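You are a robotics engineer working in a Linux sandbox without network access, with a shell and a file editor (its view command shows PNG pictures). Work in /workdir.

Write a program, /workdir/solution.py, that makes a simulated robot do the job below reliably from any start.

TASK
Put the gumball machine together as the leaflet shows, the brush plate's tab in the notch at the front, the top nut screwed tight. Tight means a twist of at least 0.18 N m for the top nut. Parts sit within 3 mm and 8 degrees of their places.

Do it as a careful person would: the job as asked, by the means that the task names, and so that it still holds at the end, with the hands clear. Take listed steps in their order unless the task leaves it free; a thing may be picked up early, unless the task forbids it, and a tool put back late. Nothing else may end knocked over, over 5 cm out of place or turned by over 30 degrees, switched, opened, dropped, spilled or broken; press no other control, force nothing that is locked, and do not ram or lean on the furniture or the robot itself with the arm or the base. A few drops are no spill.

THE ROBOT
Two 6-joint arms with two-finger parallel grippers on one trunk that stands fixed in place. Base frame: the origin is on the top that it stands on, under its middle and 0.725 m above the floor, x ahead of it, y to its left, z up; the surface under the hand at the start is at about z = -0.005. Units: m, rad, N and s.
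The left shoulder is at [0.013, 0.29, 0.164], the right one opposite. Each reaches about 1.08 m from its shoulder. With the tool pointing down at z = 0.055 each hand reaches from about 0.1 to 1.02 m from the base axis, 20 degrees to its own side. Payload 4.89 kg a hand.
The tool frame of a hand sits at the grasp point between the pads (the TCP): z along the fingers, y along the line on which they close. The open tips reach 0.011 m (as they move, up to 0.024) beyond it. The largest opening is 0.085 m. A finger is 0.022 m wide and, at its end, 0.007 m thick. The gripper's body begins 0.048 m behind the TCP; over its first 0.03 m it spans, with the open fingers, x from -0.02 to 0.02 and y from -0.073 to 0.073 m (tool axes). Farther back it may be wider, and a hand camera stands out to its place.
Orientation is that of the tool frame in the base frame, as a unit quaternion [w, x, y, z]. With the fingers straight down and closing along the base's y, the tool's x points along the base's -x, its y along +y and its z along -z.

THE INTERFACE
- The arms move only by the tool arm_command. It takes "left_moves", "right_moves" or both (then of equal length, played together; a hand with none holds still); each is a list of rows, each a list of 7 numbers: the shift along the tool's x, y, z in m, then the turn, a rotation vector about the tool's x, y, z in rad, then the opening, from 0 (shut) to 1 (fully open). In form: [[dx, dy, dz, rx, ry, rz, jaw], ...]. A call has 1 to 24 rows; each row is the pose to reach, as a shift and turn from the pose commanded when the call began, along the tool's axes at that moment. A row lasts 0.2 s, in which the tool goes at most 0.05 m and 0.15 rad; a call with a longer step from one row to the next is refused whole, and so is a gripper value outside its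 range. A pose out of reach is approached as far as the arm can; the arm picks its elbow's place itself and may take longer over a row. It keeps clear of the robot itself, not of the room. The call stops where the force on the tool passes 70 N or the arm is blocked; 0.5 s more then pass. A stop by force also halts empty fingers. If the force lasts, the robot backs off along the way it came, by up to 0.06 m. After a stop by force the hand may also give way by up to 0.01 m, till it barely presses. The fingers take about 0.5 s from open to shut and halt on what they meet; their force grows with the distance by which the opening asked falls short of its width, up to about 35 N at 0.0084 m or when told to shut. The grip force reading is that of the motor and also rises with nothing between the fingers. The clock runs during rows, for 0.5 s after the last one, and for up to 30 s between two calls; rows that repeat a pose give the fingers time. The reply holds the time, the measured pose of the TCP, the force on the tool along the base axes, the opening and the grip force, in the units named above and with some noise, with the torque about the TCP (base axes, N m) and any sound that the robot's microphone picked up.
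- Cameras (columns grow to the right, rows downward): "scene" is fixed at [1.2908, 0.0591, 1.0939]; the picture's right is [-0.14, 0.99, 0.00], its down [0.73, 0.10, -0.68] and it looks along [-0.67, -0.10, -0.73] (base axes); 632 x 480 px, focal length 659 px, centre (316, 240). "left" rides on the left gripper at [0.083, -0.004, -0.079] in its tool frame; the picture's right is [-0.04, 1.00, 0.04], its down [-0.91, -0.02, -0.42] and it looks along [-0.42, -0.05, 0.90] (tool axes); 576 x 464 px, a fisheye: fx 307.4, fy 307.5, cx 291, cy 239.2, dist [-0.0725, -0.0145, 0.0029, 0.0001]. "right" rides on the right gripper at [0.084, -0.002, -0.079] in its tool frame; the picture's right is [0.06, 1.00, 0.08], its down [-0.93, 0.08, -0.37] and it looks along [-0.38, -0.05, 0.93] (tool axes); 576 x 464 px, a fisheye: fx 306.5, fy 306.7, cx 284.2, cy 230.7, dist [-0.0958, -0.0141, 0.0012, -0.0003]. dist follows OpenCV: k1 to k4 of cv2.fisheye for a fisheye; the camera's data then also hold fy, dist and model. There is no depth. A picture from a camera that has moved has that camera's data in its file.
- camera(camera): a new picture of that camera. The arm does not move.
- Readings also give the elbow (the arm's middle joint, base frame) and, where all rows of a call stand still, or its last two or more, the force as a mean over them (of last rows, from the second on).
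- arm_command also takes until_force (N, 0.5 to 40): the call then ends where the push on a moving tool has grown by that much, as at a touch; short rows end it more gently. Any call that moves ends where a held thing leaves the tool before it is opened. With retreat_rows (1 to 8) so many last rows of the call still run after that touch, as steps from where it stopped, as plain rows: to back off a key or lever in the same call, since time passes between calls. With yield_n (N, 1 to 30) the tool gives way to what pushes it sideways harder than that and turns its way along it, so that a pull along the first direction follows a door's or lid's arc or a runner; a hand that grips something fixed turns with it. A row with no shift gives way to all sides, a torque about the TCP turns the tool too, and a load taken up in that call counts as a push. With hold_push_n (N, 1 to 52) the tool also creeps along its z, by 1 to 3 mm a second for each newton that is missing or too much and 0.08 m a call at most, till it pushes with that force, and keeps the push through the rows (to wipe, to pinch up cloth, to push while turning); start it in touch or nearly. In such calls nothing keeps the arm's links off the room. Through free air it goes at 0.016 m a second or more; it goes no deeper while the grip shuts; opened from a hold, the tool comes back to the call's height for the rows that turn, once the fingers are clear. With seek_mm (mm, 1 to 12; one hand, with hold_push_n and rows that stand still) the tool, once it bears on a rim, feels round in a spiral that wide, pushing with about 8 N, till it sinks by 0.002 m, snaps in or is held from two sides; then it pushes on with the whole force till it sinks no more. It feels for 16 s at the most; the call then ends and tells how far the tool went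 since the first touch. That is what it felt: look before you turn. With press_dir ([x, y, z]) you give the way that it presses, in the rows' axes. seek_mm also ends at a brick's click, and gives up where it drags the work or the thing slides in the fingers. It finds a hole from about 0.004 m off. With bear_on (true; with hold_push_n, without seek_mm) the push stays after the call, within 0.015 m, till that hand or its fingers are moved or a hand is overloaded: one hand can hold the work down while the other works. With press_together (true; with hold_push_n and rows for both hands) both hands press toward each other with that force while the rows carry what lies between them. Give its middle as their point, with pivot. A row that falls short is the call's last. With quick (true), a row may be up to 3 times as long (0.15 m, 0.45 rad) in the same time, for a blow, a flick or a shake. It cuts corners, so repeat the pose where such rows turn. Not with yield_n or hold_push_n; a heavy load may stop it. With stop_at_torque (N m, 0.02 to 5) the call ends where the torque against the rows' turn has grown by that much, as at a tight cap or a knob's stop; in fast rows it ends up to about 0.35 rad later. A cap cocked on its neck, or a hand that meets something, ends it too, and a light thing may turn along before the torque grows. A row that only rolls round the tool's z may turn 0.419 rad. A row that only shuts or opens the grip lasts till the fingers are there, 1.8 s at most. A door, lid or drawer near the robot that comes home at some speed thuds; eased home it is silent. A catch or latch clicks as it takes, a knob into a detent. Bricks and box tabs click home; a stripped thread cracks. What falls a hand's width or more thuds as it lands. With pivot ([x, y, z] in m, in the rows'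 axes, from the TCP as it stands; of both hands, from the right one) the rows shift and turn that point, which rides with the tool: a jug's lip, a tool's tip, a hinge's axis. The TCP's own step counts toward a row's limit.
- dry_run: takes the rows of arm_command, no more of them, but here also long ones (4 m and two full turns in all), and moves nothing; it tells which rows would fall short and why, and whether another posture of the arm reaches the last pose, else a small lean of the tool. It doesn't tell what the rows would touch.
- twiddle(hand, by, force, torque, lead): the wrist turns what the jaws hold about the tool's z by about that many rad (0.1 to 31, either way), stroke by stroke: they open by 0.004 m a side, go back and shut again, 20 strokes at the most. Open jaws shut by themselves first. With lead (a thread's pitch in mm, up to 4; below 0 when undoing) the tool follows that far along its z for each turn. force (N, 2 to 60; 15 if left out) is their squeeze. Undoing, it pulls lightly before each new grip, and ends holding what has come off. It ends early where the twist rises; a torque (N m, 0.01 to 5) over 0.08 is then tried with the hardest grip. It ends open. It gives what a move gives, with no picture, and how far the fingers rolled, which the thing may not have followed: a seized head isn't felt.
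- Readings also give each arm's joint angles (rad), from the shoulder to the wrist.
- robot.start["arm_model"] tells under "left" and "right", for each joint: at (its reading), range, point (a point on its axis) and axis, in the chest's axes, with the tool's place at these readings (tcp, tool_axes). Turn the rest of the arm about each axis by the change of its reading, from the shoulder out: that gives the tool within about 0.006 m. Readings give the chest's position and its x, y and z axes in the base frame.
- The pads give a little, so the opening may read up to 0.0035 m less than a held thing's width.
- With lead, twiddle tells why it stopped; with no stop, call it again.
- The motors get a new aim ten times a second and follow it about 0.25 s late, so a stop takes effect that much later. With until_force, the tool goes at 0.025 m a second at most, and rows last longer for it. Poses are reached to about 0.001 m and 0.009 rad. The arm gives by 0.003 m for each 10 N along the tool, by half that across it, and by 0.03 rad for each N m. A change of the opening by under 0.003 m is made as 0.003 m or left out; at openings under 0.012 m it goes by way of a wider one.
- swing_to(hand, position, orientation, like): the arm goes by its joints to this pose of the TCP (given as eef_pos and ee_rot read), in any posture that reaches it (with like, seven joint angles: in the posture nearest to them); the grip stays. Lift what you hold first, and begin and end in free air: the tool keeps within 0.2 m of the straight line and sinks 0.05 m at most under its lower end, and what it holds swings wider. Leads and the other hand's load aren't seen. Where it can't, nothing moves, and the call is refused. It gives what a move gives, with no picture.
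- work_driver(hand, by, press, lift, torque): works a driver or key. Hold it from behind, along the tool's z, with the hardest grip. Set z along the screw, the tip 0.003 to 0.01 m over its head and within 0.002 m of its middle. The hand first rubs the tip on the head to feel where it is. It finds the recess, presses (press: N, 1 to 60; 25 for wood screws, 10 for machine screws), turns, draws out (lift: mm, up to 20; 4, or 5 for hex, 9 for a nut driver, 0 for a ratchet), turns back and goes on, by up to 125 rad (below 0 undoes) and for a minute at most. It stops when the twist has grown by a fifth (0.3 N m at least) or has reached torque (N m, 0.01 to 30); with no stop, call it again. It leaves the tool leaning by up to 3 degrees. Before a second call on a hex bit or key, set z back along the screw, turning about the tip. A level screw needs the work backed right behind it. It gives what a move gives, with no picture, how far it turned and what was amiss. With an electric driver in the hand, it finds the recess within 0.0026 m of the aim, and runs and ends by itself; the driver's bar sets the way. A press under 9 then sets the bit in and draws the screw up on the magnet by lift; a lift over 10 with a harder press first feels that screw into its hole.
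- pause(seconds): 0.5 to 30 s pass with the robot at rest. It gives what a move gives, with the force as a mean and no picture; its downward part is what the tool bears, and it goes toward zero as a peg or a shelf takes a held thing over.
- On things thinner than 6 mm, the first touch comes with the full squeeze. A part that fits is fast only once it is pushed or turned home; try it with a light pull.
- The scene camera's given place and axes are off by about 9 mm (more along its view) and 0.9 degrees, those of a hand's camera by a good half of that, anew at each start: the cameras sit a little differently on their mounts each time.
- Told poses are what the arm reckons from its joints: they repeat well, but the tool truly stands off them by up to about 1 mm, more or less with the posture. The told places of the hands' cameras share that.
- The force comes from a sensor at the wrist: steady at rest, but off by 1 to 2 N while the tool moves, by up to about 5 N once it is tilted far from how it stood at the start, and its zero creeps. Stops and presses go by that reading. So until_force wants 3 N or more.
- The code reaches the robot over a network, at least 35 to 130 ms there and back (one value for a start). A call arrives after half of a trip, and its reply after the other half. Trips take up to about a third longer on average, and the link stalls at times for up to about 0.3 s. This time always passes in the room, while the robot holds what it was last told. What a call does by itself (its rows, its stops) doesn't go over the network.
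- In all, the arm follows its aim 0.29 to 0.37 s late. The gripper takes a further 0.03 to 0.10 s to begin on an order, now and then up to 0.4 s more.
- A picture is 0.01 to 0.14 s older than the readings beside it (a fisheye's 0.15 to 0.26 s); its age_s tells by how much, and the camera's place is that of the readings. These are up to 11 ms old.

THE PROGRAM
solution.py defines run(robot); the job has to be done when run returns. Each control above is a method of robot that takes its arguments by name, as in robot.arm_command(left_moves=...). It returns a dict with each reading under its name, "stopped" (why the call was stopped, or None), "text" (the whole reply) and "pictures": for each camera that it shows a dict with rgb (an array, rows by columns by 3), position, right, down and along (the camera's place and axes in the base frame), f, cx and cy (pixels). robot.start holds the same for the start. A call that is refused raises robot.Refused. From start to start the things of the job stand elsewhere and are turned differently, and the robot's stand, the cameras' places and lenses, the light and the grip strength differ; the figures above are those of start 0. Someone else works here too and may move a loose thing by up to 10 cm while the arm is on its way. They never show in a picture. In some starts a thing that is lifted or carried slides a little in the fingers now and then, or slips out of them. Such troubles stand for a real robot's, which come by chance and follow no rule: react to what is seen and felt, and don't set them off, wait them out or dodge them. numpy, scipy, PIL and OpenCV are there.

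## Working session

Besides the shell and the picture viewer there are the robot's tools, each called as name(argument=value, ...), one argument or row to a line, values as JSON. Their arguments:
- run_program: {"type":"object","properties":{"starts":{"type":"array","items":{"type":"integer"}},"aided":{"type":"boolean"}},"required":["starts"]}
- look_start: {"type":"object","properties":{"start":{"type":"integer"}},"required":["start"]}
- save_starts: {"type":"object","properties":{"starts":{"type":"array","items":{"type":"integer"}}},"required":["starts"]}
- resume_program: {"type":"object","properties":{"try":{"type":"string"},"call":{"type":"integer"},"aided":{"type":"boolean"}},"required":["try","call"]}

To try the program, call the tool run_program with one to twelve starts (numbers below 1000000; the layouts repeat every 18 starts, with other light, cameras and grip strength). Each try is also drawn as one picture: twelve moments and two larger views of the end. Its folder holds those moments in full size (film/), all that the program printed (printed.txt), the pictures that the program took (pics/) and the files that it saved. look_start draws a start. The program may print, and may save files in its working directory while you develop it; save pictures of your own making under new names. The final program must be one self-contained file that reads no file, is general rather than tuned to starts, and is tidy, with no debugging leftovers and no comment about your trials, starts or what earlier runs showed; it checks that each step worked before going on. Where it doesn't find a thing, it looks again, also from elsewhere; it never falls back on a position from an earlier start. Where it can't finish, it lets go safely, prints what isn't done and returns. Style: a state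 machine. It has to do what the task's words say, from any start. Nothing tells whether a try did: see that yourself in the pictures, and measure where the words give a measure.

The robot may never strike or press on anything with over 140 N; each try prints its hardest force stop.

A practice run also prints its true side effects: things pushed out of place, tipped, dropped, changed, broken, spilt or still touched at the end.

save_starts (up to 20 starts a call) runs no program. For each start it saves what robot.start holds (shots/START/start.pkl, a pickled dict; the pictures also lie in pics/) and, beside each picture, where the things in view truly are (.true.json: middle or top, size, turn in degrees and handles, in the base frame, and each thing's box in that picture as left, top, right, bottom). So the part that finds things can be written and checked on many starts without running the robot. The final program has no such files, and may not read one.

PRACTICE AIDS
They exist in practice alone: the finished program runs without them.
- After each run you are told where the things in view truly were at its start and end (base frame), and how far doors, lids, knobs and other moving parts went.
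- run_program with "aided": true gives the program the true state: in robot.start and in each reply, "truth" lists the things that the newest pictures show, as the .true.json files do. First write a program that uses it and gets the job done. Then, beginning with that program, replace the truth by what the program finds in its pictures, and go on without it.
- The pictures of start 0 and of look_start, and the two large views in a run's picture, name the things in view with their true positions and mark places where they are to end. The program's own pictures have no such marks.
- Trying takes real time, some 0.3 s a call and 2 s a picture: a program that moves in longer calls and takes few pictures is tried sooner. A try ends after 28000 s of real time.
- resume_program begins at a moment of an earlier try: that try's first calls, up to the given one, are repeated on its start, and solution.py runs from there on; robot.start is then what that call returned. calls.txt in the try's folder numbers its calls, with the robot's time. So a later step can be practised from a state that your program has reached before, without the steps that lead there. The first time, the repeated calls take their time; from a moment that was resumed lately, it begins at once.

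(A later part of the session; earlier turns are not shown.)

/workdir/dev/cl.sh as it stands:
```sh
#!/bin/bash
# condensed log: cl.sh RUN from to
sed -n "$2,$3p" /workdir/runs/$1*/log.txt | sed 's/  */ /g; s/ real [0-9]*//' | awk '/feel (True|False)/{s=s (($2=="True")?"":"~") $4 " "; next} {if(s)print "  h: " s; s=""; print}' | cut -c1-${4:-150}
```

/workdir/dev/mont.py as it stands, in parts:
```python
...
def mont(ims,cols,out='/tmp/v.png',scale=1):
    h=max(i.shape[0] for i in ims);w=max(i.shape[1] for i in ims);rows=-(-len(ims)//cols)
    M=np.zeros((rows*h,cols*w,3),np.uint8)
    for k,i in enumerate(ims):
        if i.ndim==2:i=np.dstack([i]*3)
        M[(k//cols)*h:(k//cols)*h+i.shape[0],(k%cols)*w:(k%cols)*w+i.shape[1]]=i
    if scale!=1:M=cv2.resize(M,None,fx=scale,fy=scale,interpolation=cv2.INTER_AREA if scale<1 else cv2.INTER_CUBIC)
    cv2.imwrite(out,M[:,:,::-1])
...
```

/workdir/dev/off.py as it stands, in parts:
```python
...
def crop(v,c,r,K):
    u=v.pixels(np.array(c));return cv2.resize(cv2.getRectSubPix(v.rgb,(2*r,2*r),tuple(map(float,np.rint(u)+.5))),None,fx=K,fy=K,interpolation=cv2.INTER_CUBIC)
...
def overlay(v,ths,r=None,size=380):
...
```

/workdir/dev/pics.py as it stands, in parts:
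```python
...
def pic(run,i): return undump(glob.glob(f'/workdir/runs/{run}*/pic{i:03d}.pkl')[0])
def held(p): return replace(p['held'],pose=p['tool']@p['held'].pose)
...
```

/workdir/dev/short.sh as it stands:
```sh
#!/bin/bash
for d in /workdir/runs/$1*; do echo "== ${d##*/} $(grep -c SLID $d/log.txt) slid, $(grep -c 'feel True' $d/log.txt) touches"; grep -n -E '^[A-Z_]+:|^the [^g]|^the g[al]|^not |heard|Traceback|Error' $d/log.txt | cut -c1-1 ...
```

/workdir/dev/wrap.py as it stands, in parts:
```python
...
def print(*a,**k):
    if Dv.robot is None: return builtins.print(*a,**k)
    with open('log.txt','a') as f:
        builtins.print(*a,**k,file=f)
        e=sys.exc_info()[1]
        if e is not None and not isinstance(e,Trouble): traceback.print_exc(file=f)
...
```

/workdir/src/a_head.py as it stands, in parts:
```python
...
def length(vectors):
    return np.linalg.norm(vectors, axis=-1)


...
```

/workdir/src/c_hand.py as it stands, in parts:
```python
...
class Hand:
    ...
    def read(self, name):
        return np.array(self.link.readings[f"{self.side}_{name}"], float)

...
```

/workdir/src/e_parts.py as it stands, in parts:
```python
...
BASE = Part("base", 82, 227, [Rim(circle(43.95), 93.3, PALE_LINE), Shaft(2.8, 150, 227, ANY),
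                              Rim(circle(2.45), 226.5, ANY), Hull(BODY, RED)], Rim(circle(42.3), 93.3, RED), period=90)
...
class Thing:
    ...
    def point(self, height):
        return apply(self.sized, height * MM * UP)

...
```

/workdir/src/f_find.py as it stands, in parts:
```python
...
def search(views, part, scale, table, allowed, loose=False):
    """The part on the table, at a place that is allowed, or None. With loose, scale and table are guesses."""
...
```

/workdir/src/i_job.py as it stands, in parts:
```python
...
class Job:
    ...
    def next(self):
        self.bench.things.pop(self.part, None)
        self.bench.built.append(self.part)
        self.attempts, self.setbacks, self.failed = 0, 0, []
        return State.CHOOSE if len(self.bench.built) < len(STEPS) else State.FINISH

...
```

run_program(
  starts=[728,735,736],
  aided=true,
)

```text
start 728: the program ran to its end; ended at 886 s after 403 calls; force stops 0; side effects: none; picture: runs/084_start728/film.png
truly, at the start (base frame, m): candy wheel middle [0.16, 0.651, 0.004], turned -121.0 degrees; brush plate middle [0.198, 0.315, -0.001], turned -176.0 degrees; rod sleeve middle [0.257, 0.852, 0.031], turned -130.0 degrees; gasket middle [0.159, 0.846, -0.006], turned -106.0 degrees; globe middle [0.158, 0.148, 0.049], turned -172.0 degrees; gumball machine lid middle [0.34, 0.686, 0.006], turned 154.0 degrees; top nut middle [0.342, 0.241, 0.002], turned 68.0 degrees; thumb nut middle [0.404, -0.049, 0.004], turned 157.0 degrees; thumb nut middle [0.415, -0.099, 0.004], turned -180.0 degrees; thumb nut middle [0.406, -0.164, 0.004], turned 179.0 degrees; leaflet middle [0.593, -0.246, 0.122], turned -91.0 degrees; scrap tray middle [0.241, -0.058, 0.004], turned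 -83.0 degrees; clamp plate middle [0.404, -0.273, -0.002], turned -91.0 degrees; leaflet middle [0.568, 0.791, 0.122], turned -104.0 degrees
truly, at the end (base frame, m): candy wheel middle [0.265, 0.473, 0.077], turned -111.0 degrees; brush plate middle [0.25, 0.479, 0.083], turned -112.0 degrees; rod sleeve middle [0.264, 0.474, 0.133], turned -146.0 degrees; gasket middle [0.265, 0.473, 0.067], turned -116.0 degrees; globe middle [0.264, 0.474, 0.129], turned -83.0 degrees; gumball machine lid middle [0.265, 0.473, 0.198], turned 139.0 degrees; top nut middle [0.265, 0.474, 0.226], turned -52.0 degrees; gumball machine base middle [0.259, 0.476, 0.107], turned -112.0 degrees

start 735: the program ran to its end; ended at 1216 s after 592 calls; force stops 0; side effects: none; picture: runs/084_start735/film.png
truly, at the start (base frame, m): candy wheel middle [0.435, 0.321, 0.011], turned -13.0 degrees; brush plate middle [0.187, 0.288, 0.005], turned -14.0 degrees; rod sleeve middle [0.295, 0.557, 0.04], turned 67.0 degrees; gasket middle [0.397, 0.773, 0.0], turned -30.0 degrees; globe middle [0.282, 0.103, 0.059], turned -64.0 degrees; gumball machine lid middle [0.451, 0.548, 0.013], turned 163.0 degrees; top nut middle [0.424, 0.236, 0.009], turned 136.0 degrees; thumb nut middle [0.417, -0.15, 0.009], turned -151.0 degrees; thumb nut middle [0.398, -0.195, 0.009], turned -155.0 degrees; scrap tray middle [0.279, -0.144, 0.008], turned -100.0 degrees; thumb nut middle [0.398, -0.267, 0.009], turned 141.0 degrees; leaflet middle [0.58, -0.354, 0.134], turned -95.0 degrees
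truly, at the end (base frame, m): candy wheel middle [0.314, 0.413, 0.089], turned 10.0 degrees; brush plate middle [0.299, 0.421, 0.096], turned -116.0 degrees; rod sleeve middle [0.313, 0.414, 0.149], turned 35.0 degrees; gasket middle [0.313, 0.413, 0.078], turned -53.0 degrees; globe middle [0.313, 0.413, 0.146], turned -4.0 degrees; gumball machine lid middle [0.313, 0.414, 0.219], turned 154.0 degrees; top nut middle [0.313, 0.413, 0.249], turned 71.0 degrees; gumball machine base middle [0.307, 0.416, 0.121], turned -115.0 degrees; scrap tray middle [0.279, -0.144, 0.008], turned -100.0 degrees

start 736: the program ran to its end; ended at 1002 s after 462 calls; force stops 0; side effects: none; picture: runs/084_start736/film.png
truly, at the start (base frame, m): candy wheel middle [0.376, -0.098, 0.009], turned -7.0 degrees; brush plate middle [0.398, 0.164, 0.004], turned 96.0 degrees; rod sleeve middle [0.367, -0.206, 0.035], turned 161.0 degrees; gasket middle [0.037, -0.227, 0.0], turned -45.0 degrees; globe middle [0.446, 0.365, 0.052], turned 10.0 degrees; gumball machine lid middle [0.136, -0.067, 0.011], turned -130.0 degrees; top nut middle [0.294, 0.284, 0.008], turned -19.0 degrees; scrap tray middle [0.608, 0.502, 0.009], turned 51.0 degrees; thumb nut middle [0.533, 0.607, 0.009], turned -83.0 degrees; thumb nut middle [0.492, 0.564, 0.009], turned -38.0 degrees; thumb nut middle [0.571, 0.662, 0.009], turned -35.0 degrees; clamp plate middle [0.647, 0.735, 0.003], turned 50.0 degrees; gumball machine base middle [0.275, 0.063, 0.108], turned 24.0 degrees; leaflet middle [0.483, 0.833, 0.132], turned 50.0 degrees; new rubber ring middle [0.863, 0.738, 0.004], turned -40.0 degrees
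truly, at the end (base frame, m): candy wheel middle [0.272, 0.069, 0.079], turned 28.0 degrees; brush plate middle [0.277, 0.056, 0.09], turned 19.0 degrees; rod sleeve middle [0.272, 0.069, 0.137], turned -161.0 degrees; gasket middle [0.273, 0.068, 0.069], turned -81.0 degrees; globe middle [0.272, 0.069, 0.129], turned -1.0 degrees; gumball machine lid middle [0.272, 0.069, 0.194], turned -115.0 degrees; top nut middle [0.272, 0.068, 0.221], turned -53.0 degrees; gumball machine base middle [0.274, 0.063, 0.108], turned 24.0 degrees
```

```bash
cd /workdir && dev/short.sh 084; dev/cl.sh 084_start736 1 400 220 | awk '/\] 1 CHOOSE/{f=1} /\] 3 CHOOSE/{f=0} f'
```

```text
== 084_start728 1 slid, 43 touches
== 084_start735 3 slid, 91 touches
265:LOWER: the top nut does not go down to its seat
285:SCREW: the top nut did not catch its thread
== 084_start736 1 slid, 70 touches
[call 92 t 196] 1 CHOOSE
 grip right (56, 5) 0 yaws 6 -66 room 37 
[call 92 t 196] 1 SIGHT
 fit base pic 28 agree 0.84 seen 1.96 shift [-0.8 -1.4 -0.1] yaw -0.5 true-est [-0. 2. -1.] tall -0 yaw 0
[call 98 t 207] 1 APPROACH
 fit brush plate pic 29 agree 0.96 seen 1.00 shift [0.9 0.3 0. ] yaw -0.2 true-est [-2. -0. -1.] tall +0 yaw -0
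 fit brush plate pic 30 agree 0.94 seen 0.95 shift [0.3 0.1 0. ] yaw 0.1 true-est [-2. -0. -1.] tall +0 yaw -0
[call 102 t 213] 1 GRASP
 fit brush plate pic 31 agree 0.90 seen 0.42 shift [0.1 0. 0. ] yaw 0.1 true-est [-2. -1. -1.] tall +0 yaw -0
 hold pic 32 agree 0.62 free 0.80 slide [-0.3 -0.1 -0.4] turn [-0. 0. 0.] true-est [-2. -0. -2.] tall +0 yaw -0
[call 110 t 222] 1 CARRY
 route [[0.38, 0.16, 0.04, 0.11], [0.38, 0.16, 0.04, -0.53], [0.38, 0.16, 0.25, -0.53], [0.27, 0.07, 0.25, -1.16]]
[call 112 t 232] 1 AIM
 hold pic 33 agree 0.46 free 0.50 slide [-0. 0.7 -0. ] turn [ 0.3 -0. -0.2] true-est [-2. 2. -1.] tall -1 yaw 0
 fit base pic 33 agree 0.00 seen 0.00 shift [0. 0. 0.] yaw 0.0 true-est [-0. 2. -1.] tall -0 yaw 0
 hold pic 34 agree 0.57 free 0.64 slide [0.2 0.5 0.3] turn [-0.5 0. 0.3] true-est [-2. 2. -1.] tall +0 yaw 0
[call 115 t 234] 1 LOWER
 hold pic 35 agree 0.51 free 0.56 slide [-0.1 -0.1 -0.1] turn [-0.2 0. 0.1] true-est [-2. 1. -1.] tall -1 yaw 0
  h: ~186.5 ~141.7 ~97.7 97.4 97.2 97.5 90.0 91.1 90.0 89.4 89.4 88.5 88.1 88.0 88.2 91.0 90.3 89.5 84.1 
[call 152 t 289] 1 RELEASE
[call 155 t 294] 1 INSPECT
 fit base pic 38 agree 0.88 seen 2.04 shift [ 0.2 -0.4 0.1] yaw 0.2 true-est [-0. 1. -1.] tall -0 yaw 0
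 sits True brush plate pic 38 agree 0.67 seen 3.0 off [-0.5 1.2 3.2] tilt 7.2 yaw -2.2 true-est [-1. 3. 5.] tall +11 yaw -3
[call 161 t 301] 1 NEXT
[call 161 t 301] 2 CHOOSE
 grip right (31, -3) 0 yaws 15 52 room 66 
[call 161 t 301] 2 SIGHT
 fit base pic 41 agree 0.77 seen 1.97 shift [0.4 1.6 0.5] yaw 0.4 true-est [-1. -1. -1.] tall -0 yaw -0
[call 167 t 311] 2 APPROACH
 fit rod sleeve pic 42 agree 0.83 seen 1.00 shift [ 0.7 -0. 0. ] yaw 0.0 true-est [-1. 0. -1.] tall +0
 fit rod sleeve pic 43 agree 0.85 seen 1.00 shift [0.2 0.3 0. ] yaw 0.0 true-est [-1. -0. -1.] tall +0
[call 171 t 318] 2 GRASP
 fit rod sleeve pic 44 agree 0.72 seen 0.63 shift [0.3 0.3 0. ] yaw 0.0 true-est [-1. -0. -1.] tall +0
 hold pic 45 agree 0.81 free 0.81 slide [ 0. -0.1 0. ] turn [-0. -0.1 -0. ] true-est [-1. -1. -1.] tall +0
[call 179 t 327] 2 CARRY
 route [[0.37, -0.21, 0.04, 0.26], [0.31, -0.05, 0.04, 0.92], [0.31, -0.05, 0.25, 0.92], [0.27, 0.07, 0.25, 0.92]]
[call 181 t 335] 2 AIM
 hold pic 46 agree 0.78 free 0.80 slide [0. 0.4 0. ] turn [-0.1 0.2 -0. ] true-est [ 0. -1. -2.] tall +0
 fit base pic 46 agree 0.84 seen 0.53 shift [-0.5 -0.4 0. ] yaw -0.1 true-est [-0. -0. -1.] tall -0 yaw -0
 hold pic 47 agree 0.76 free 0.80 slide [-0. -0.1 -0. ] turn [ 0. -0.1 0. ] true-est [ 0. -1. -2.] tall +0
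[call 184 t 337] 2 LOWER
 hold pic 48 agree 0.76 free 0.83 slide [ 0.1 -0.1 0.1] turn [-0.1 0.2 -0.1] true-est [ 0. -1. -1.] tall +0
  h: ~186.1 ~140.7 103.6 103.3 103.5 103.5 103.4 103.4 103.3 
[call 202 t 368] 2 RELEASE
[call 205 t 372] 2 INSPECT
 fit base pic 51 agree 0.85 seen 2.60 shift [ 0.1 -0.2 0.4] yaw -0.2 true-est [-1. -0. -1.] tall -0 yaw 0
 sits True rod sleeve pic 51 agree 0.58 seen 3.0 off [-0.1 0.5 5.1] tilt 1.7 yaw 0.0 true-est [-0. -0. 4.] tall +0
[call 211 t 378] 2 NEXT
```

```bash
cd /workdir && rm -f /tmp/v.png && awk '/call 115 /{f=1} /call 152 /{f=0} f' runs/084_start736/log.txt | grep feel; cat > /tmp/t.py <<'E'
exec(open('/workdir/dev/pics.py').read())
ims=[]
for i in (32,35,36,37,38,41):
    p=pic('084_start736',i);v=p['view']
    if p['held']: ims.append(overlay(v,held(p),size=440))
    else:
        c=p['things'][BASE].point(85);ims.append(cv2.resize(crop(v,c,int(0.07*307/length(v.eye-c)),2),(440,440)))
mont(ims,3)
E
python /tmp/t.py
```

```text
    feel False h 186.5 df [-0.5 -0.4 -0.4]
    feel False h 141.7 df [0.4 0.6 0.5]
    feel False h 97.7 df [-0.9 -0.6  3.7]
    feel True h 97.4 df [ 0.6  0.3 -3.6]
    feel True h 97.2 df [-0.2  0.8  0.9]
    feel True h 97.5 df [0.3 0.2 0.8]
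    feel True h 90.0 df [ 0.6  0.6 -0.2]
    feel True h 91.1 df [-0.6  0.5 -0.5]
    feel True h 90.0 df [0.4 0.3 0. ]
    feel True h 89.4 df [-1.6 -0.8  0.8]
    feel True h 89.4 df [-2.3 -2.1  1.8]
    feel True h 88.5 df [-1.3 -3.5  0.2]
    feel True h 88.1 df [1.9 0.8 0.1]
    feel True h 88.0 df [ 0.2 -0.3  0.3]
    feel True h 88.2 df [-1.6 -2.2  2.2]
    feel True h 91.0 df [-2.3 -3.2  0.6]
    feel True h 90.3 df [-1.9 -4.1  1. ]
    feel True h 89.5 df [ 1.7 -1.   1.9]
    feel True h 84.1 df [0.3 0.3 1.8]
```

View /tmp/v.png

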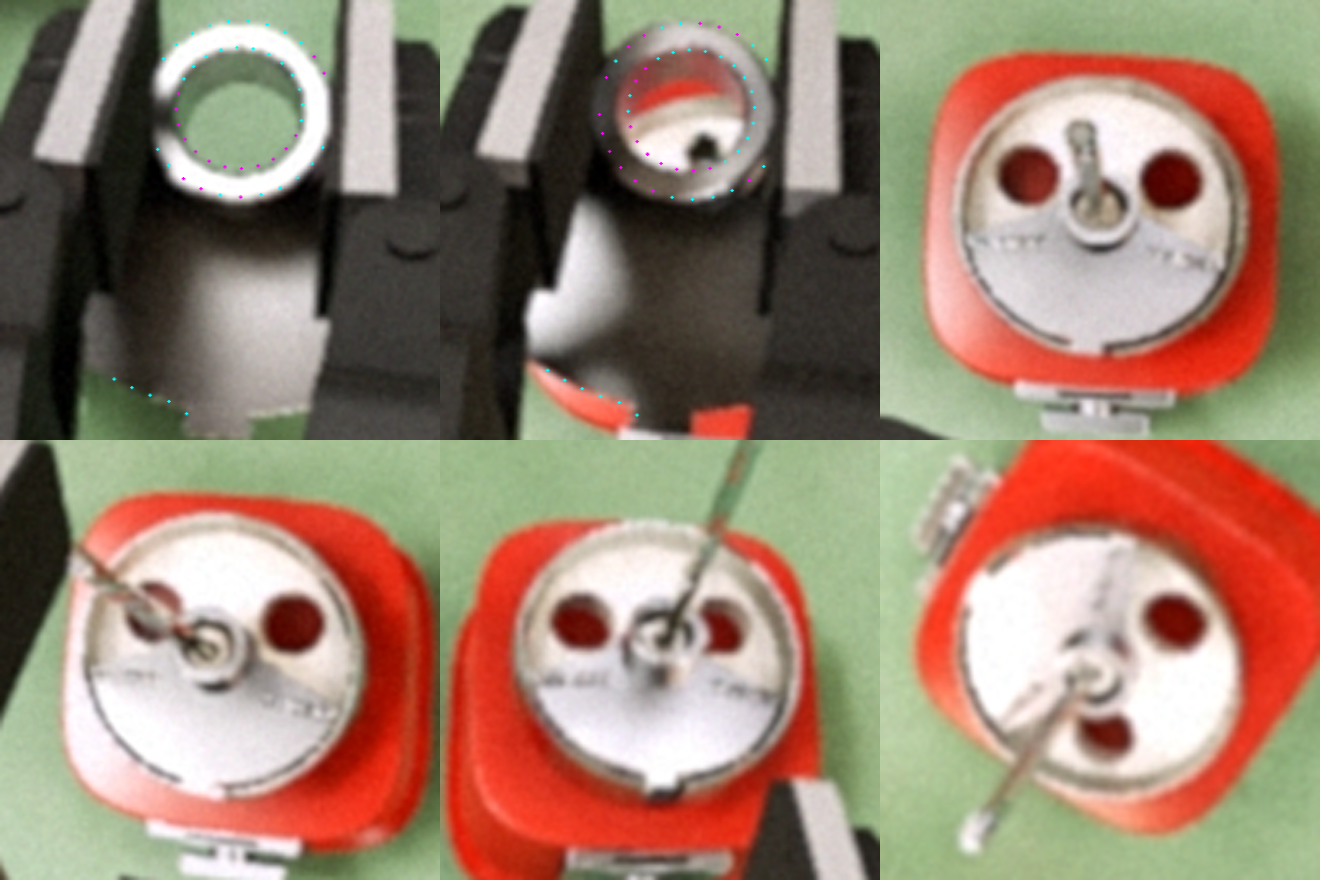

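```bash
cd /workdir && cat > dev/t_sits.py <<'E'
import re,glob,sys,numpy as np
np.set_printoptions(suppress=True,linewidth=170)
R={'candy wheel':41.3,'brush plate':45.3,'rod sleeve':14.3,'gasket':54.4,'globe':67,'lid':52.7,'top nut':12}
D={k:[] for k in R}
for f in sorted(glob.glob('/workdir/runs/%s*/log.txt'%(sys.argv[1] if sys.argv[1:] else '0[5-9]'))):
    h=None
    for l in open(f):
        m=re.search(r'feel True h (\S+)',l)
        if m: h=float(m[1])
        m=re.search(r'sits (\w+) (.*) pic (\d+) agree (\S+) seen \S+ off \[(.*?)\] tilt (\S+) yaw (\S+) true-est \[(.*?)\] tall (\S+)',l)
        if m:
            off=np.array(m[5].split(),float);te=np.array(m[8].split(),float)
            D[m[2]].append((f[14:26],m[3],m[1],float(m[4]),np.hypot(*off[:2]),off[2],float(m[6]),off[2]+R[m[2]]*np.radians(float(m[6])),float(m[7]),te[2],float(m[9]),h or 0))
for k,L in D.items():
    A=np.array([l[3:] for l in L]);good=(A[:,6]<2.5)&(A[:,7]<3.5)
    print('==',k,len(L),'good',good.sum(),' cols: agree xy z tilt proud yaw truez tall h');print(np.percentile(A[good],[0,5,50,95,99,100],axis=0).round(1))
    for l,g in zip(L,good):
        if not g: print('  BAD',l[:3],np.round(l[3:],1))
E
python dev/t_sits.py
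```

```text
== candy wheel 66 good 65  cols: agree xy z tilt proud yaw truez tall h
[[  0.8   0.1  -2.9   0.1  -2.4  -3.8  -3.   -1.   69.6]
 [  0.8   0.3  -2.1   0.2  -1.6  -0.7  -1.8  -1.   69.8]
 [  0.9   0.7  -0.6   0.7  -0.1   0.3   0.    0.   70.3]
 [  0.9   1.1   0.8   1.7   1.6   4.8   2.    0.   72.3]
 [  0.9   1.2   1.9   1.9   2.2 116.3   2.    0.   74.7]
 [  0.9   1.2   2.6   1.9   3.2 116.7   2.    0.   76.9]]
  BAD ('080_start697', '25', 'True') [ 0.8  0.9 -0.1  0.8  0.5  3.8  3.  -0.  70.7]
== brush plate 65 good 64  cols: agree xy z tilt proud yaw truez tall h
[[ 0.6  0.  -4.4  0.  -1.  -3.6 -4.  -1.  80. ]
 [ 0.6  0.2 -2.8  0.6 -0.4 -1.4 -2.  -1.  81.2]
 [ 0.7  0.7 -0.3  2.   1.2 -0.2 -0.  -0.  81.7]
 [ 0.8  1.4  1.8  4.5  3.5  1.3  1.   1.  83.5]
 [ 0.8  1.7  2.7  5.6  3.9  2.8  2.   1.  84.2]
 [ 0.8  1.9  3.6  5.9  4.1  3.2  2.   1.  84.5]]
  BAD ('084_start736', '38', 'True') [ 0.7  1.3  3.2  7.2  8.9 -2.2  5.  11.  84.1]
== rod sleeve 65 good 64  cols: agree xy z tilt proud yaw truez tall h
[[  0.6   0.1  -2.6   0.   -2.5   0.   -3.   -1.   96.8]
 [  0.6   0.3  -1.6   0.   -1.5   0.   -1.8  -1.   97.9]
 [  0.7   0.5  -0.1   0.2  -0.    0.    0.    0.   98.6]
 [  0.7   0.9   1.8   0.4   1.8   0.    2.    1.   99.4]
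 [  0.8   1.    2.3   0.4   2.3   0.    2.    1.  102.2]
 [  0.8   1.1   2.3   0.5   2.3   0.    2.    1.  103. ]]
  BAD ('084_start736', '51', 'True') [  0.6   0.5   5.1   1.7   5.5   0.    4.    0.  103.3]
== gasket 69 good 65  cols: agree xy z tilt proud yaw truez tall h
[[ 0.9  0.3 -2.3  1.1  0.3 -0.1 -3.  -1.  76.2]
 [ 0.9  0.4 -1.4  1.7  0.9  0.  -2.  -1.  77. ]
 [ 1.   1.1  0.1  2.5  2.6  0.   0.   0.  79.1]
 [ 1.   2.   1.6  3.9  4.1  0.   2.   1.  81.2]
 [ 1.   2.3  2.5  4.3  4.4  0.   2.   2.  81.6]
 [ 1.   2.6  2.6  4.3  4.5  0.   2.   2.  82. ]]
  BAD ('078_start638', '64', 'False') [ 1.   5.9 17.2 17.1 33.4  0.6 17.  37.  74.7]
  BAD ('078_start638', '66', 'False') [ 0.8  4.9 16.6 12.1 28.1  0.2 17.  37.  74.7]
  BAD ('078_start674', '64', 'False') [ 1.   6.3 17.5 17.9 34.5  1.1 18.  41.  74.5]
  BAD ('078_start674', '66', 'False') [ 0.8  5.2 16.5 15.  30.7  0.6 18.  41.  74.5]
== globe 62 good 62  cols: agree xy z tilt proud yaw truez tall h
[[ 0.4  0.2 -3.1  0.  -3.1  0.  -3.  -2.  74.9]
 [ 0.5  0.4 -1.6  0.  -1.6  0.  -1.9 -1.  76.6]
 [ 0.5  0.7  0.2  0.   0.2  0.   0.  -0.  78.1]
 [ 0.6  1.4  4.6  0.   4.6  0.   2.   1.  81.9]
 [ 0.6  1.5  6.4  0.   6.4  0.   2.   1.4 82.7]
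 [ 0.6  1.6  7.   0.   7.   0.   2.   2.  83.4]]
== lid 61 good 61  cols: agree xy z tilt proud yaw truez tall h
[[  0.7   0.1  -2.2   0.2  -1.5   0.   -3.   -1.  184.4]
 [  0.7   0.2  -1.6   0.3  -0.8   0.   -2.   -1.  184.9]
 [  0.8   0.7  -0.3   0.8   0.4   0.    0.    0.  185.8]
 [  0.8   1.8   0.6   1.5   1.7   0.    2.    1.  186.6]
 [  0.8   2.1   1.5   1.8   2.6   0.    2.    1.4 187.2]
 [  0.9   2.2   2.2   2.    2.8   0.    2.    2.  187.8]]
== top nut 59 good 59  cols: agree xy z tilt proud yaw truez tall h
[[  0.5   0.1  -2.    0.   -2.    0.   -2.   -1.  219.2]
 [  0.6   0.2  -1.    0.   -1.   -0.   -2.   -1.  220.1]
 [  0.7   0.7   0.3   0.    0.3   0.    0.    0.  222. ]
 [  0.8   1.4   1.6   0.    1.6   0.    2.    0.1 224.6]
 [  0.8   1.6   2.3   0.    2.3   0.    2.    1.  226. ]
 [  0.8   1.6   2.5   0.    2.5   0.    2.    1.  227.4]]
```

```bash
cd /workdir && cat > dev/t_taps.py <<'E'
import re,glob,sys,collections
n=sys.argv[1];C=collections.Counter()
for f in sorted(glob.glob('/workdir/runs/%s*/log.txt'%(sys.argv[2] if sys.argv[2:] else '0[6-9]'))):
    t=open(f).read()
    for m in re.finditer(r'\] %s LOWER\n(.*?)\n\[call'%n,t,re.S):
        H=re.findall(r'feel True h (\S+)',m[1]);C[len(H)]+=1
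        if len(H)>1: print(f[14:26],len(H),' '.join('%.0f'%float(h) for h in H)[:150])
print(sorted(C.items()))
E
python dev/t_taps.py 1;python dev/t_taps.py 0 | cut -c1-50;for n in 2 4 5 6; do python dev/t_taps.py $n | tail -1; done
```

```text
064_start401 15 90 88 87 86 86 86 87 88 88 87 86 86 85 85 83
064_start405 3 98 90 82
064_start408 14 95 96 96 91 90 91 90 90 90 90 87 85 85 84
064_start409 40 92 90 90 90 90 88 88 88 89 88 89 90 91 89 89 92 90 91 91 90 90 89 89 88 90 90 91 89 92 92 89 89 89 89 88 88 91 91 91 92
066_start510 2 92 82
080_start703 36 88 89 89 88 90 89 91 89 89 89 88 88 90 90 90 89 88 88 88 88 88 89 90 89 90 90 89 88 87 87 88 88 90 90 90 87
080_start704 11 85 85 85 85 85 85 85 85 85 85 84
082_start716 36 86 86 86 86 86 88 88 88 88 88 88 88 88 88 88 88 88 88 88 88 88 88 88 88 88 88 88 88 88 88 88 88 88 88 88 88
084_start736 16 97 97 98 90 91 90 89 89 88 88 88 88 91 90 90 84
[(1, 59), (2, 1), (3, 1), (11, 1), (14, 1), (15, 1), (16, 1), (36, 2), (40, 1)]
063_start302 3 203 203 70
063_start303 6 203 202 202 202 202 71
063_start310 7 202 202 202 202 202 202 70
063_start313 8 206 74 74 74 74 73 74 73
064_start401 10 203 203 203 203 203 203 203 203 20
064_start403 2 201 70
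064_start404 4 203 202 202 71
064_start405 16 204 204 204 204 203 204 204 203 20
064_start407 4 202 202 123 70
064_start408 8 202 201 201 201 202 202 202 70
064_start411 2 202 70
066_start501 7 77 77 77 77 77 77 77
066_start502 2 202 70
066_start505 4 202 202 202 71
066_start508 3 202 201 70
066_start510 2 202 70
066_start511 4 202 201 201 70
074_start620 32 203 203 203 203 203 203 203 203 20
076_start612 13 201 201 201 202 201 201 201 201 20
076_start613 12 204 204 204 204 204 204 204 204 20
076_start620 5 203 203 203 203 70
076_start621 3 202 201 70
078_start620 10 203 203 203 203 203 145 139 133 12
080_start696 82 210 209 209 208 207 205 205 196 19
080_start696 9 205 205 74 73 73 74 73 73 73
080_start697 32 202 202 202 202 202 202 202 202 20
080_start699 13 202 202 202 201 202 202 201 201 20
080_start704 2 182 70
082_start707 24 203 203 203 203 203 203 203 203 20
082_start712 14 201 201 201 201 201 201 201 201 20
082_start713 16 202 202 202 202 202 202 202 202 20
084_start728 4 202 201 202 70
084_start735 9 215 214 215 202 172 99 91 84 72
084_start736 11 202 202 202 202 202 202 202 202 20
[(1, 34), (2, 5), (3, 3), (4, 5), (5, 1), (6, 1), 
[(1, 53), (2, 8), (4, 1), (7, 3)]
[(0, 3), (1, 49), (3, 1), (7, 5), (8, 1), (12, 2), (16, 1), (21, 1), (29, 1), (32, 3)]
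[(1, 58), (2, 1), (5, 1), (24, 1)]
[(1, 30), (2, 11), (4, 5), (5, 3), (6, 1), (8, 1), (9, 1), (11, 2), (13, 1), (20, 1), (23, 2), (27, 1), (28, 2), (29, 1), (32, 3)]
```

```bash
cd /workdir && for r in 064_start401 064_start408 064_start409 080_start703; do echo == $r; dev/cl.sh $r 1 500 125 | awk '/\] 1 CHOOSE/{f=1} /\] 2 CHOOSE/{f=0} f' | grep -v -E '^\[call|route|find|seen 0.00' | sed 's/brush plate/P/; s/agree //; s/true-est/TE/' | tail -16; done
```

```text
== 064_start401
 grip left (50, 0) 0 yaws 70 195 room 24 
 fit P pic 25 0.88 seen 1.00 shift [-1.2 0.2 0. ] yaw -0.2 TE [ 0. 0. -3.] tall -1 yaw 0
 fit P pic 26 0.87 seen 1.00 shift [0.3 0.1 0. ] yaw -0.3 TE [-0. 0. -3.] tall -1 yaw 1
 fit P pic 27 0.80 seen 0.79 shift [ 0.2 -0.2 0. ] yaw -1.1 TE [-0. 0. -3.] tall +0 yaw -0
 hold pic 28 0.66 free 0.77 slide [-0.2 -0.3 -0.2] turn [-0.5 -0. 0.4] TE [-1. 0. -3.] tall +1 yaw 0
 SLID pic 29 0.68 free 0.78 slide [ 0.8 0.1 -0. ] turn [-0.5 -3.3 -0.7] TE [ 1. -0. -2.] tall +1 yaw 0
 fit base pic 31 0.80 seen 1.38 shift [-2.2 -0.3 -2.5] yaw -0.7 TE [ 0. -0. 0.] tall +0 yaw 0
 hold pic 32 0.68 free 0.76 slide [-0.1 0.1 -0.1] turn [-0.1 0. 0.1] TE [ 1. -1. -3.] tall +5 yaw 0
 hold pic 33 0.67 free 0.78 slide [0.2 0. 0.2] turn [ 0. -0. -0.] TE [ 1. -0. -2.] tall +5 yaw 0
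  h: ~185.3 ~140.8 ~95.6 90.2 87.8 86.7 86.4 86.2 86.5 86.7 88.5 88.0 87.3 85.8 85.6 85.0 84.6 83.3 
 fit base pic 36 0.94 seen 1.54 shift [-0. 0.3 -1.3] yaw 0.3 TE [ 0. 0. -1.] tall +0 yaw -0
 sits True P pic 36 0.65 seen 3.0 off [-0.6 -0.9 -1. ] tilt 1.7 yaw 0.5 TE [-1. -2. -3.] tall -1 yaw -0
== 064_start408
 grip left (56, 5) 0 yaws 358 11 room 20 
 fit P pic 25 0.78 seen 1.00 shift [ 0.6 -0.4 0. ] yaw -0.6 TE [2. 1. 1.] tall -0 yaw 0
 fit P pic 26 0.85 seen 1.00 shift [0.2 0.1 0. ] yaw 0.0 TE [1. 1. 1.] tall -0 yaw 0
 fit P pic 27 0.79 seen 0.75 shift [-0. 0.2 0. ] yaw 0.5 TE [ 1. -0. 1.] tall -0 yaw -0
 hold pic 28 0.66 free 0.72 slide [0.2 0.1 0.3] turn [-0.5 0. 0.3] TE [ 1. -1. 1.] tall -0 yaw 0
 hold pic 29 0.61 free 0.70 slide [-0.2 -0.2 -0.2] turn [ 0.6 0. -0.4] TE [0. 0. 1.] tall +1 yaw -0
 fit base pic 31 0.78 seen 1.25 shift [ 0.3 -0.7 -1.8] yaw -0.7 TE [1. 1. 2.] tall -2 yaw 1
 hold pic 32 0.61 free 0.72 slide [0.1 0. 0.1] turn [ 0.2 -0. -0.1] TE [1. 0. 1.] tall -0 yaw -1
 hold pic 33 0.54 free 0.68 slide [-0.3 -0. -0.5] turn [ 0.2 -0. -0.1] TE [1. 0. 1.] tall +1 yaw -1
  h: ~186.3 ~142.0 ~97.2 94.7 96.0 96.0 91.1 89.5 90.6 89.8 90.1 90.0 90.5 87.3 84.8 84.6 84.0 
 fit base pic 36 0.91 seen 2.10 shift [ 0.1 0.4 -2.2] yaw 0.8 TE [1. 1. 2.] tall -2 yaw 0
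 sits True P pic 36 0.68 seen 3.0 off [ 0.1 0.1 -2.4] tilt 2.9 yaw -1.4 TE [1. 1. 0.] tall -0 yaw -2
== 064_start409
 fit P pic 26 0.93 seen 1.00 shift [-0.3 0.4 0. ] yaw 0.1 TE [-1. -1. -2.] tall +0 yaw -0
 fit P pic 27 0.78 seen 0.80 shift [ 0. -1.2 0. ] yaw 1.2 TE [ 0. -1. -2.] tall +1 yaw 1
 hold pic 28 0.72 free 0.78 slide [0. 0.1 0. ] turn [ 0.1 0. -0.1] TE [-0. -0. -2.] tall +2 yaw 1
 hold pic 29 0.61 free 0.71 slide [ 0. -0.6 0. ] turn [-0.1 0. 0.1] TE [ 1. 2. -1.] tall +2 yaw 1
 fit base pic 31 0.79 seen 1.23 shift [-2.7 -0.7 -1.4] yaw -0.1 TE [ 1. 0. -0.] tall +1 yaw 0
 hold pic 32 0.60 free 0.67 slide [-0. 0.1 -0. ] turn [-0.3 0. 0.3] TE [ 1. 2. -1.] tall +1 yaw 2
 hold pic 33 0.63 free 0.70 slide [ 0.1 -0.2 0.1] turn [ 0.2 -0. -0.1] TE [ 2. 2. -2.] tall +1 yaw 2
  h: ~186.3 ~141.5 ~96.5 91.6 90.3 90.0 89.7 89.6 88.3 88.2 88.3 89.1 88.1 88.8 89.7 90.8 88.9 88.8 91.8 90.2 90.8 91.1 90.5 
LOWER: the P does not go down to its seat
 SLID pic 34 0.60 free 0.65 slide [1.1 0.2 0.2] turn [ 2.4 5.6 -2.3] TE [ 1. 1. -2.] tall +10 yaw 2
 fit base pic 36 0.72 seen 1.01 shift [ 1.4 -1.4 -1.1] yaw 0.9 TE [ 2. 2. -1.] tall +1 yaw 0
 hold pic 37 0.59 free 0.69 slide [-0.2 0. -0.2] turn [-0.1 0. 0.1] TE [ 0. 2. -1.] tall +2 yaw 2
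 hold pic 38 0.62 free 0.66 slide [-0. 0.3 -0. ] turn [ 0. -0. -0.] TE [ 0. 1. -2.] tall +3 yaw 2
  h: ~186.3 ~141.4 ~95.7 82.7 
 fit base pic 41 0.91 seen 2.30 shift [ 0.4 0.2 -1.7] yaw 0.1 TE [ 1. 1. -0.] tall +1 yaw 0
 sits True P pic 41 0.60 seen 3.0 off [ 0.1 0.3 -1.8] tilt 1.7 yaw 1.1 TE [-1. 1. -2.] tall +0 yaw 1
== 080_start703
 fit P pic 30 0.86 seen 1.00 shift [-0.1 -0.2 0. ] yaw 0.1 TE [-1. -2. -1.] tall -0 yaw 1
 fit P pic 31 0.82 seen 0.79 shift [0.9 0.7 0. ] yaw 0.6 TE [-0. -2. -1.] tall -0 yaw -0
 hold pic 32 0.78 free 0.78 slide [-0.2 0. -0.2] turn [-0.3 -0. 0.2] TE [-0. -1. -1.] tall -0 yaw 0
 hold pic 33 0.66 free 0.73 slide [-0.2 0.3 -0.2] turn [ 0.1 -0. -0.1] TE [-1. -1. -1.] tall -0 yaw -0
 hold pic 34 0.69 free 0.70 slide [ 0.3 -0.5 0.3] turn [ 0.2 0. -0.2] TE [-1. -1. -1.] tall +1 yaw 0
 hold pic 35 0.73 free 0.73 slide [-0.3 0.4 -0.3] turn [-0.1 -0. 0.1] TE [-1. -1. -1.] tall +1 yaw 0
  h: ~185.8 ~140.8 ~95.8 88.5 88.6 88.6 88.5 89.7 88.8 90.6 88.9 88.9 89.1 88.3 88.2 89.5 90.2 89.5 88.8 88.3 88.2 88.0 88.2 
LOWER: the P does not go down to its seat
 fit base pic 38 0.83 seen 1.39 shift [ 0.1 0.2 -0.3] yaw -0.0 TE [-1. -1. -0.] tall +0 yaw 0
 SLID pic 39 0.42 free 0.59 slide [-1.4 -0.1 -1.7] turn [ 0.5 0. -0.4] TE [-1. -1. -7.] tall +13 yaw -0
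 fit base pic 39 0.86 seen 0.67 shift [ 0. -0.1 0. ] yaw -0.1 TE [-1. -1. -1.] tall +0 yaw 0
 SLID pic 40 0.69 free 0.73 slide [-3.6 0.2 3.5] turn [-1.6 -9.2 -0.6] TE [-1. -1. -1.] tall +14 yaw -0
 hold pic 41 0.66 free 0.80 slide [-0.2 0.3 -0.4] turn [-0. 0. 0.] TE [-0. -1. -2.] tall +2 yaw 0
  h: ~186.3 ~140.9 ~96.2 81.8 
 fit base pic 44 0.87 seen 2.29 shift [-0.1 0.3 0.1] yaw -0.1 TE [-1. -1. -1.] tall +0 yaw 0
 sits True P pic 44 0.73 seen 3.0 off [ 1.5 0.5 -0.9] tilt 1.3 yaw 0.4 TE [-0. -2. -1.] tall -0 yaw 0
```

```bash
cd /workdir && cat > dev/t_force.py <<'E'
import re,glob,sys,numpy as np
np.set_printoptions(suppress=True,linewidth=170,precision=1,floatmode='fixed')
n=sys.argv[1]
for f in sorted(glob.glob('/workdir/runs/%s*/log.txt'%(sys.argv[2] if sys.argv[2:] else '0[6-9]'))):
    t=open(f).read();R=None
    for m in re.finditer(r'\[call (\d+)[^\n]*\] %s LOWER\n(.*?)\n\[call (\d+)'%n,t,re.S):
        F=re.findall(r'feel (\w+) h (\S+)',m[2]);T=[i for i,x in enumerate(F) if x[0]=='True']
        if len(T)<3: continue
        side=re.findall(r'grip (left|right)',t[:m.start()]);
        if not side: continue
        side=side[-1]
        if R is None: R={int(b.split()[0]):b for b in open(f.replace('log.txt','replies.txt')).read().split('--- ')[1:]}
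        g=lambda c,k:np.array(eval(re.search(side+'_'+k+r'[^:\n]*: (\[.*?\])',R[c])[1]))
        C=[c for c in range(int(m[1])+1,int(m[3])+1) if 'until_force' in R[c].split('\n')[0]][-len(F):]
        h0=float(F[T[0]][1]);ok=next((i for i in range(T[0],len(F)) if float(F[i][1])<h0-2),None)
        f0=g(C[0]-1,'force');c1=C[T[0]]
        print(f[14:26],'h %.0f'%h0,'taps',ok and ok-T[0],'F touch',(g(c1,'force')-f0),'F lifted',(g(c1+1,'force')-f0)[:2],'fix',ok and ((g(C[ok]-1,'eef_pos')-g(C[0]-1,'eef_pos'))[:2]*1e3))
E
python dev/t_force.py 0; python dev/t_force.py 6
```

```text
063_start302 h 203 taps 2 F touch [0.7 0.2 1.4] F lifted [-0.2 -0.8] fix [1.1 0.8]
063_start303 h 203 taps 5 F touch [0.6 0.6 0.7] F lifted [0.1 0.3] fix [-0.4 -0.3]
063_start310 h 202 taps 6 F touch [-0.1 -0.1  0.9] F lifted [0.2 0.0] fix [ 0.2 -0.3]
063_start313 h 206 taps 1 F touch [ 0.1 -0.7 -0.3] F lifted [ 0.7 -0.5] fix [0.2 0.5]
064_start401 h 203 taps 9 F touch [ 0.7 -0.1  0.7] F lifted [ 0.5 -0.5] fix [0.7 0.9]
064_start404 h 203 taps 3 F touch [0.6 0.2 1.0] F lifted [0.6 0.0] fix [0.5 1.1]
064_start405 h 204 taps 15 F touch [0.4 0.6 1.3] F lifted [0.1 0.5] fix [-0.7 -0.9]
064_start407 h 202 taps 2 F touch [ 0.5 -0.3  1.0] F lifted [0.1 0.5] fix [ 0.5 -0.3]
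064_start408 h 202 taps 7 F touch [ 0.5 -0.1  0.9] F lifted [ 2.3 -2.2] fix [0.6 0.1]
066_start501 h 77 taps None F touch [-0.2 -0.5  1.5] F lifted [ 0.3 -0.1] fix None
066_start505 h 202 taps 3 F touch [ 0.2 -0.1  1.6] F lifted [ 0.0 -0.1] fix [1.1 1.3]
066_start508 h 202 taps 2 F touch [0.5 0.0 1.2] F lifted [ 0.3 -0.1] fix [-0.3  0.4]
066_start511 h 202 taps 3 F touch [ 0.8 -0.5  1.9] F lifted [-0.2 -0.4] fix [0.6 1.6]
074_start620 h 203 taps None F touch [ 0.7 -0.4  1.9] F lifted [ 0.1 -0.1] fix None
076_start612 h 201 taps 12 F touch [-0.1  0.6  1.7] F lifted [-2.7  1.1] fix [-0.7  0.7]
076_start613 h 204 taps 11 F touch [ 0.0 -0.4  1.7] F lifted [-0.4  0.4] fix [-0.3  0.9]
076_start620 h 203 taps 4 F touch [0.0 0.1 2.2] F lifted [-0.1 -0.3] fix [-0.9  1.2]
076_start621 h 202 taps 2 F touch [ 0.7  0.4 -1.1] F lifted [0.4 0.5] fix [0.1 1.0]
078_start620 h 203 taps 5 F touch [0.3 0.2 0.3] F lifted [0.0 0.8] fix [-0.6 -0.8]
080_start696 h 210 taps 3 F touch [-0.5  0.0 -0.8] F lifted [-1.5  0.7] fix [-0.3  0.3]
080_start696 h 205 taps 2 F touch [-0.1 -0.8  0.4] F lifted [-0.7 -0.1] fix [1.0 0.3]
080_start697 h 202 taps 15 F touch [ 0.1 -0.4  0.4] F lifted [-0.1 -0.4] fix [ 0.4 -0.9]
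080_start699 h 202 taps 12 F touch [0.3 0.1 1.7] F lifted [0.3 0.2] fix [-1.8  0.1]
082_start707 h 203 taps 23 F touch [0.3 0.3 1.4] F lifted [ 0.5 -0.1] fix [-1.6  0.9]
082_start712 h 201 taps 13 F touch [-0.2  0.1  0.8] F lifted [ 0.0 -0.1] fix [0.4 0.0]
082_start713 h 202 taps 15 F touch [-0.4 -1.5  1.0] F lifted [ 0.1 -0.5] fix [-1.7  0.0]
084_start728 h 202 taps 3 F touch [ 0.5 -0.6  1.2] F lifted [ 0.1 -1.0] fix [-0.1  0.0]
084_start735 h 215 taps 3 F touch [0.6 0.2 0.8] F lifted [ 0.3 -0.1] fix [0.7 1.2]
084_start736 h 202 taps 10 F touch [0.2 0.2 0.8] F lifted [-0.2 -0.2] fix [0.7 1.2]
063_start310 h 227 taps 4 F touch [-0.9 -0.7  0.2] F lifted [ 0.2 -1.0] fix [-0.5 -0.9]
064_start401 h 228 taps 10 F touch [0.0 0.4 1.4] F lifted [-0.7  0.5] fix [-0.1  1.6]
064_start401 h 227 taps 22 F touch [-0.3  0.2  1.5] F lifted [-0.1  0.1] fix [-1.0  2.7]
064_start403 h 226 taps None F touch [-0.8  0.2 -0.3] F lifted [0.5 0.2] fix None
064_start403 h 224 taps None F touch [-0.3  0.5  0.6] F lifted [0.2 0.4] fix None
064_start405 h 228 taps 4 F touch [ 0.5 -0.4  1.3] F lifted [ 0.4 -0.7] fix [-1.6  0.7]
064_start408 h 225 taps 3 F touch [-1.1  1.0  0.4] F lifted [-0.6  0.0] fix [0.1 0.0]
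064_start409 h 227 taps 4 F touch [-1.2  0.8  0.7] F lifted [-0.1  0.1] fix [-1.4  0.1]
064_start410 h 227 taps 3 F touch [-0.4  0.9  0.9] F lifted [0.5 0.2] fix [-0.9  0.1]
066_start502 h 225 taps 3 F touch [0.5 1.4 0.5] F lifted [0.3 0.4] fix [0.6 0.2]
066_start504 h 230 taps 22 F touch [-0.5 -0.4  0.8] F lifted [-0.4  0.1] fix [-1.4  2.2]
066_start506 h 227 taps 5 F touch [-1.1 -0.8  0.5] F lifted [-0.4  0.1] fix [-0.9  0.0]
066_start511 h 226 taps 10 F touch [0.0 0.8 1.1] F lifted [-0.2  0.6] fix [-1.2  0.7]
076_start612 h 225 taps None F touch [ 0.6 -0.4  1.6] F lifted [ 0.2 -0.8] fix None
078_start620 h 229 taps 27 F touch [ 0.1 -0.7  0.9] F lifted [-0.3 -0.8] fix [-0.9 -2.3]
078_start638 h 230 taps 27 F touch [0.2 0.3 0.9] F lifted [0.8 0.3] fix [-1.3 -1.8]
080_start692 h 225 taps None F touch [-0.1 -0.3  1.0] F lifted [-0.6 -0.2] fix None
080_start700 h 225 taps 3 F touch [0.3 0.5 1.0] F lifted [0.7 0.2] fix [0.2 1.3]
082_start717 h 225 taps 12 F touch [-0.5  0.0  0.5] F lifted [0.1 0.0] fix [-2.7 -1.0]
084_start728 h 225 taps None F touch [-0.1 -0.3  1.2] F lifted [-1.0 -0.9] fix None
084_start735 h 226 taps None F touch [0.2 0.4 0.8] F lifted [ 0.1 -0.3] fix None
084_start735 h 225 taps None F touch [ 0.1 -0.7  1.0] F lifted [ 0.1 -0.5] fix None
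084_start735 h 226 taps 3 F touch [-0.7 -0.3  0.8] F lifted [-0.6  0.0] fix [0.6 1.2]
084_start736 h 232 taps 26 F touch [-0.4  1.4 -2.8] F lifted [-0.7  1.1] fix [-2.0 -1.4]
```

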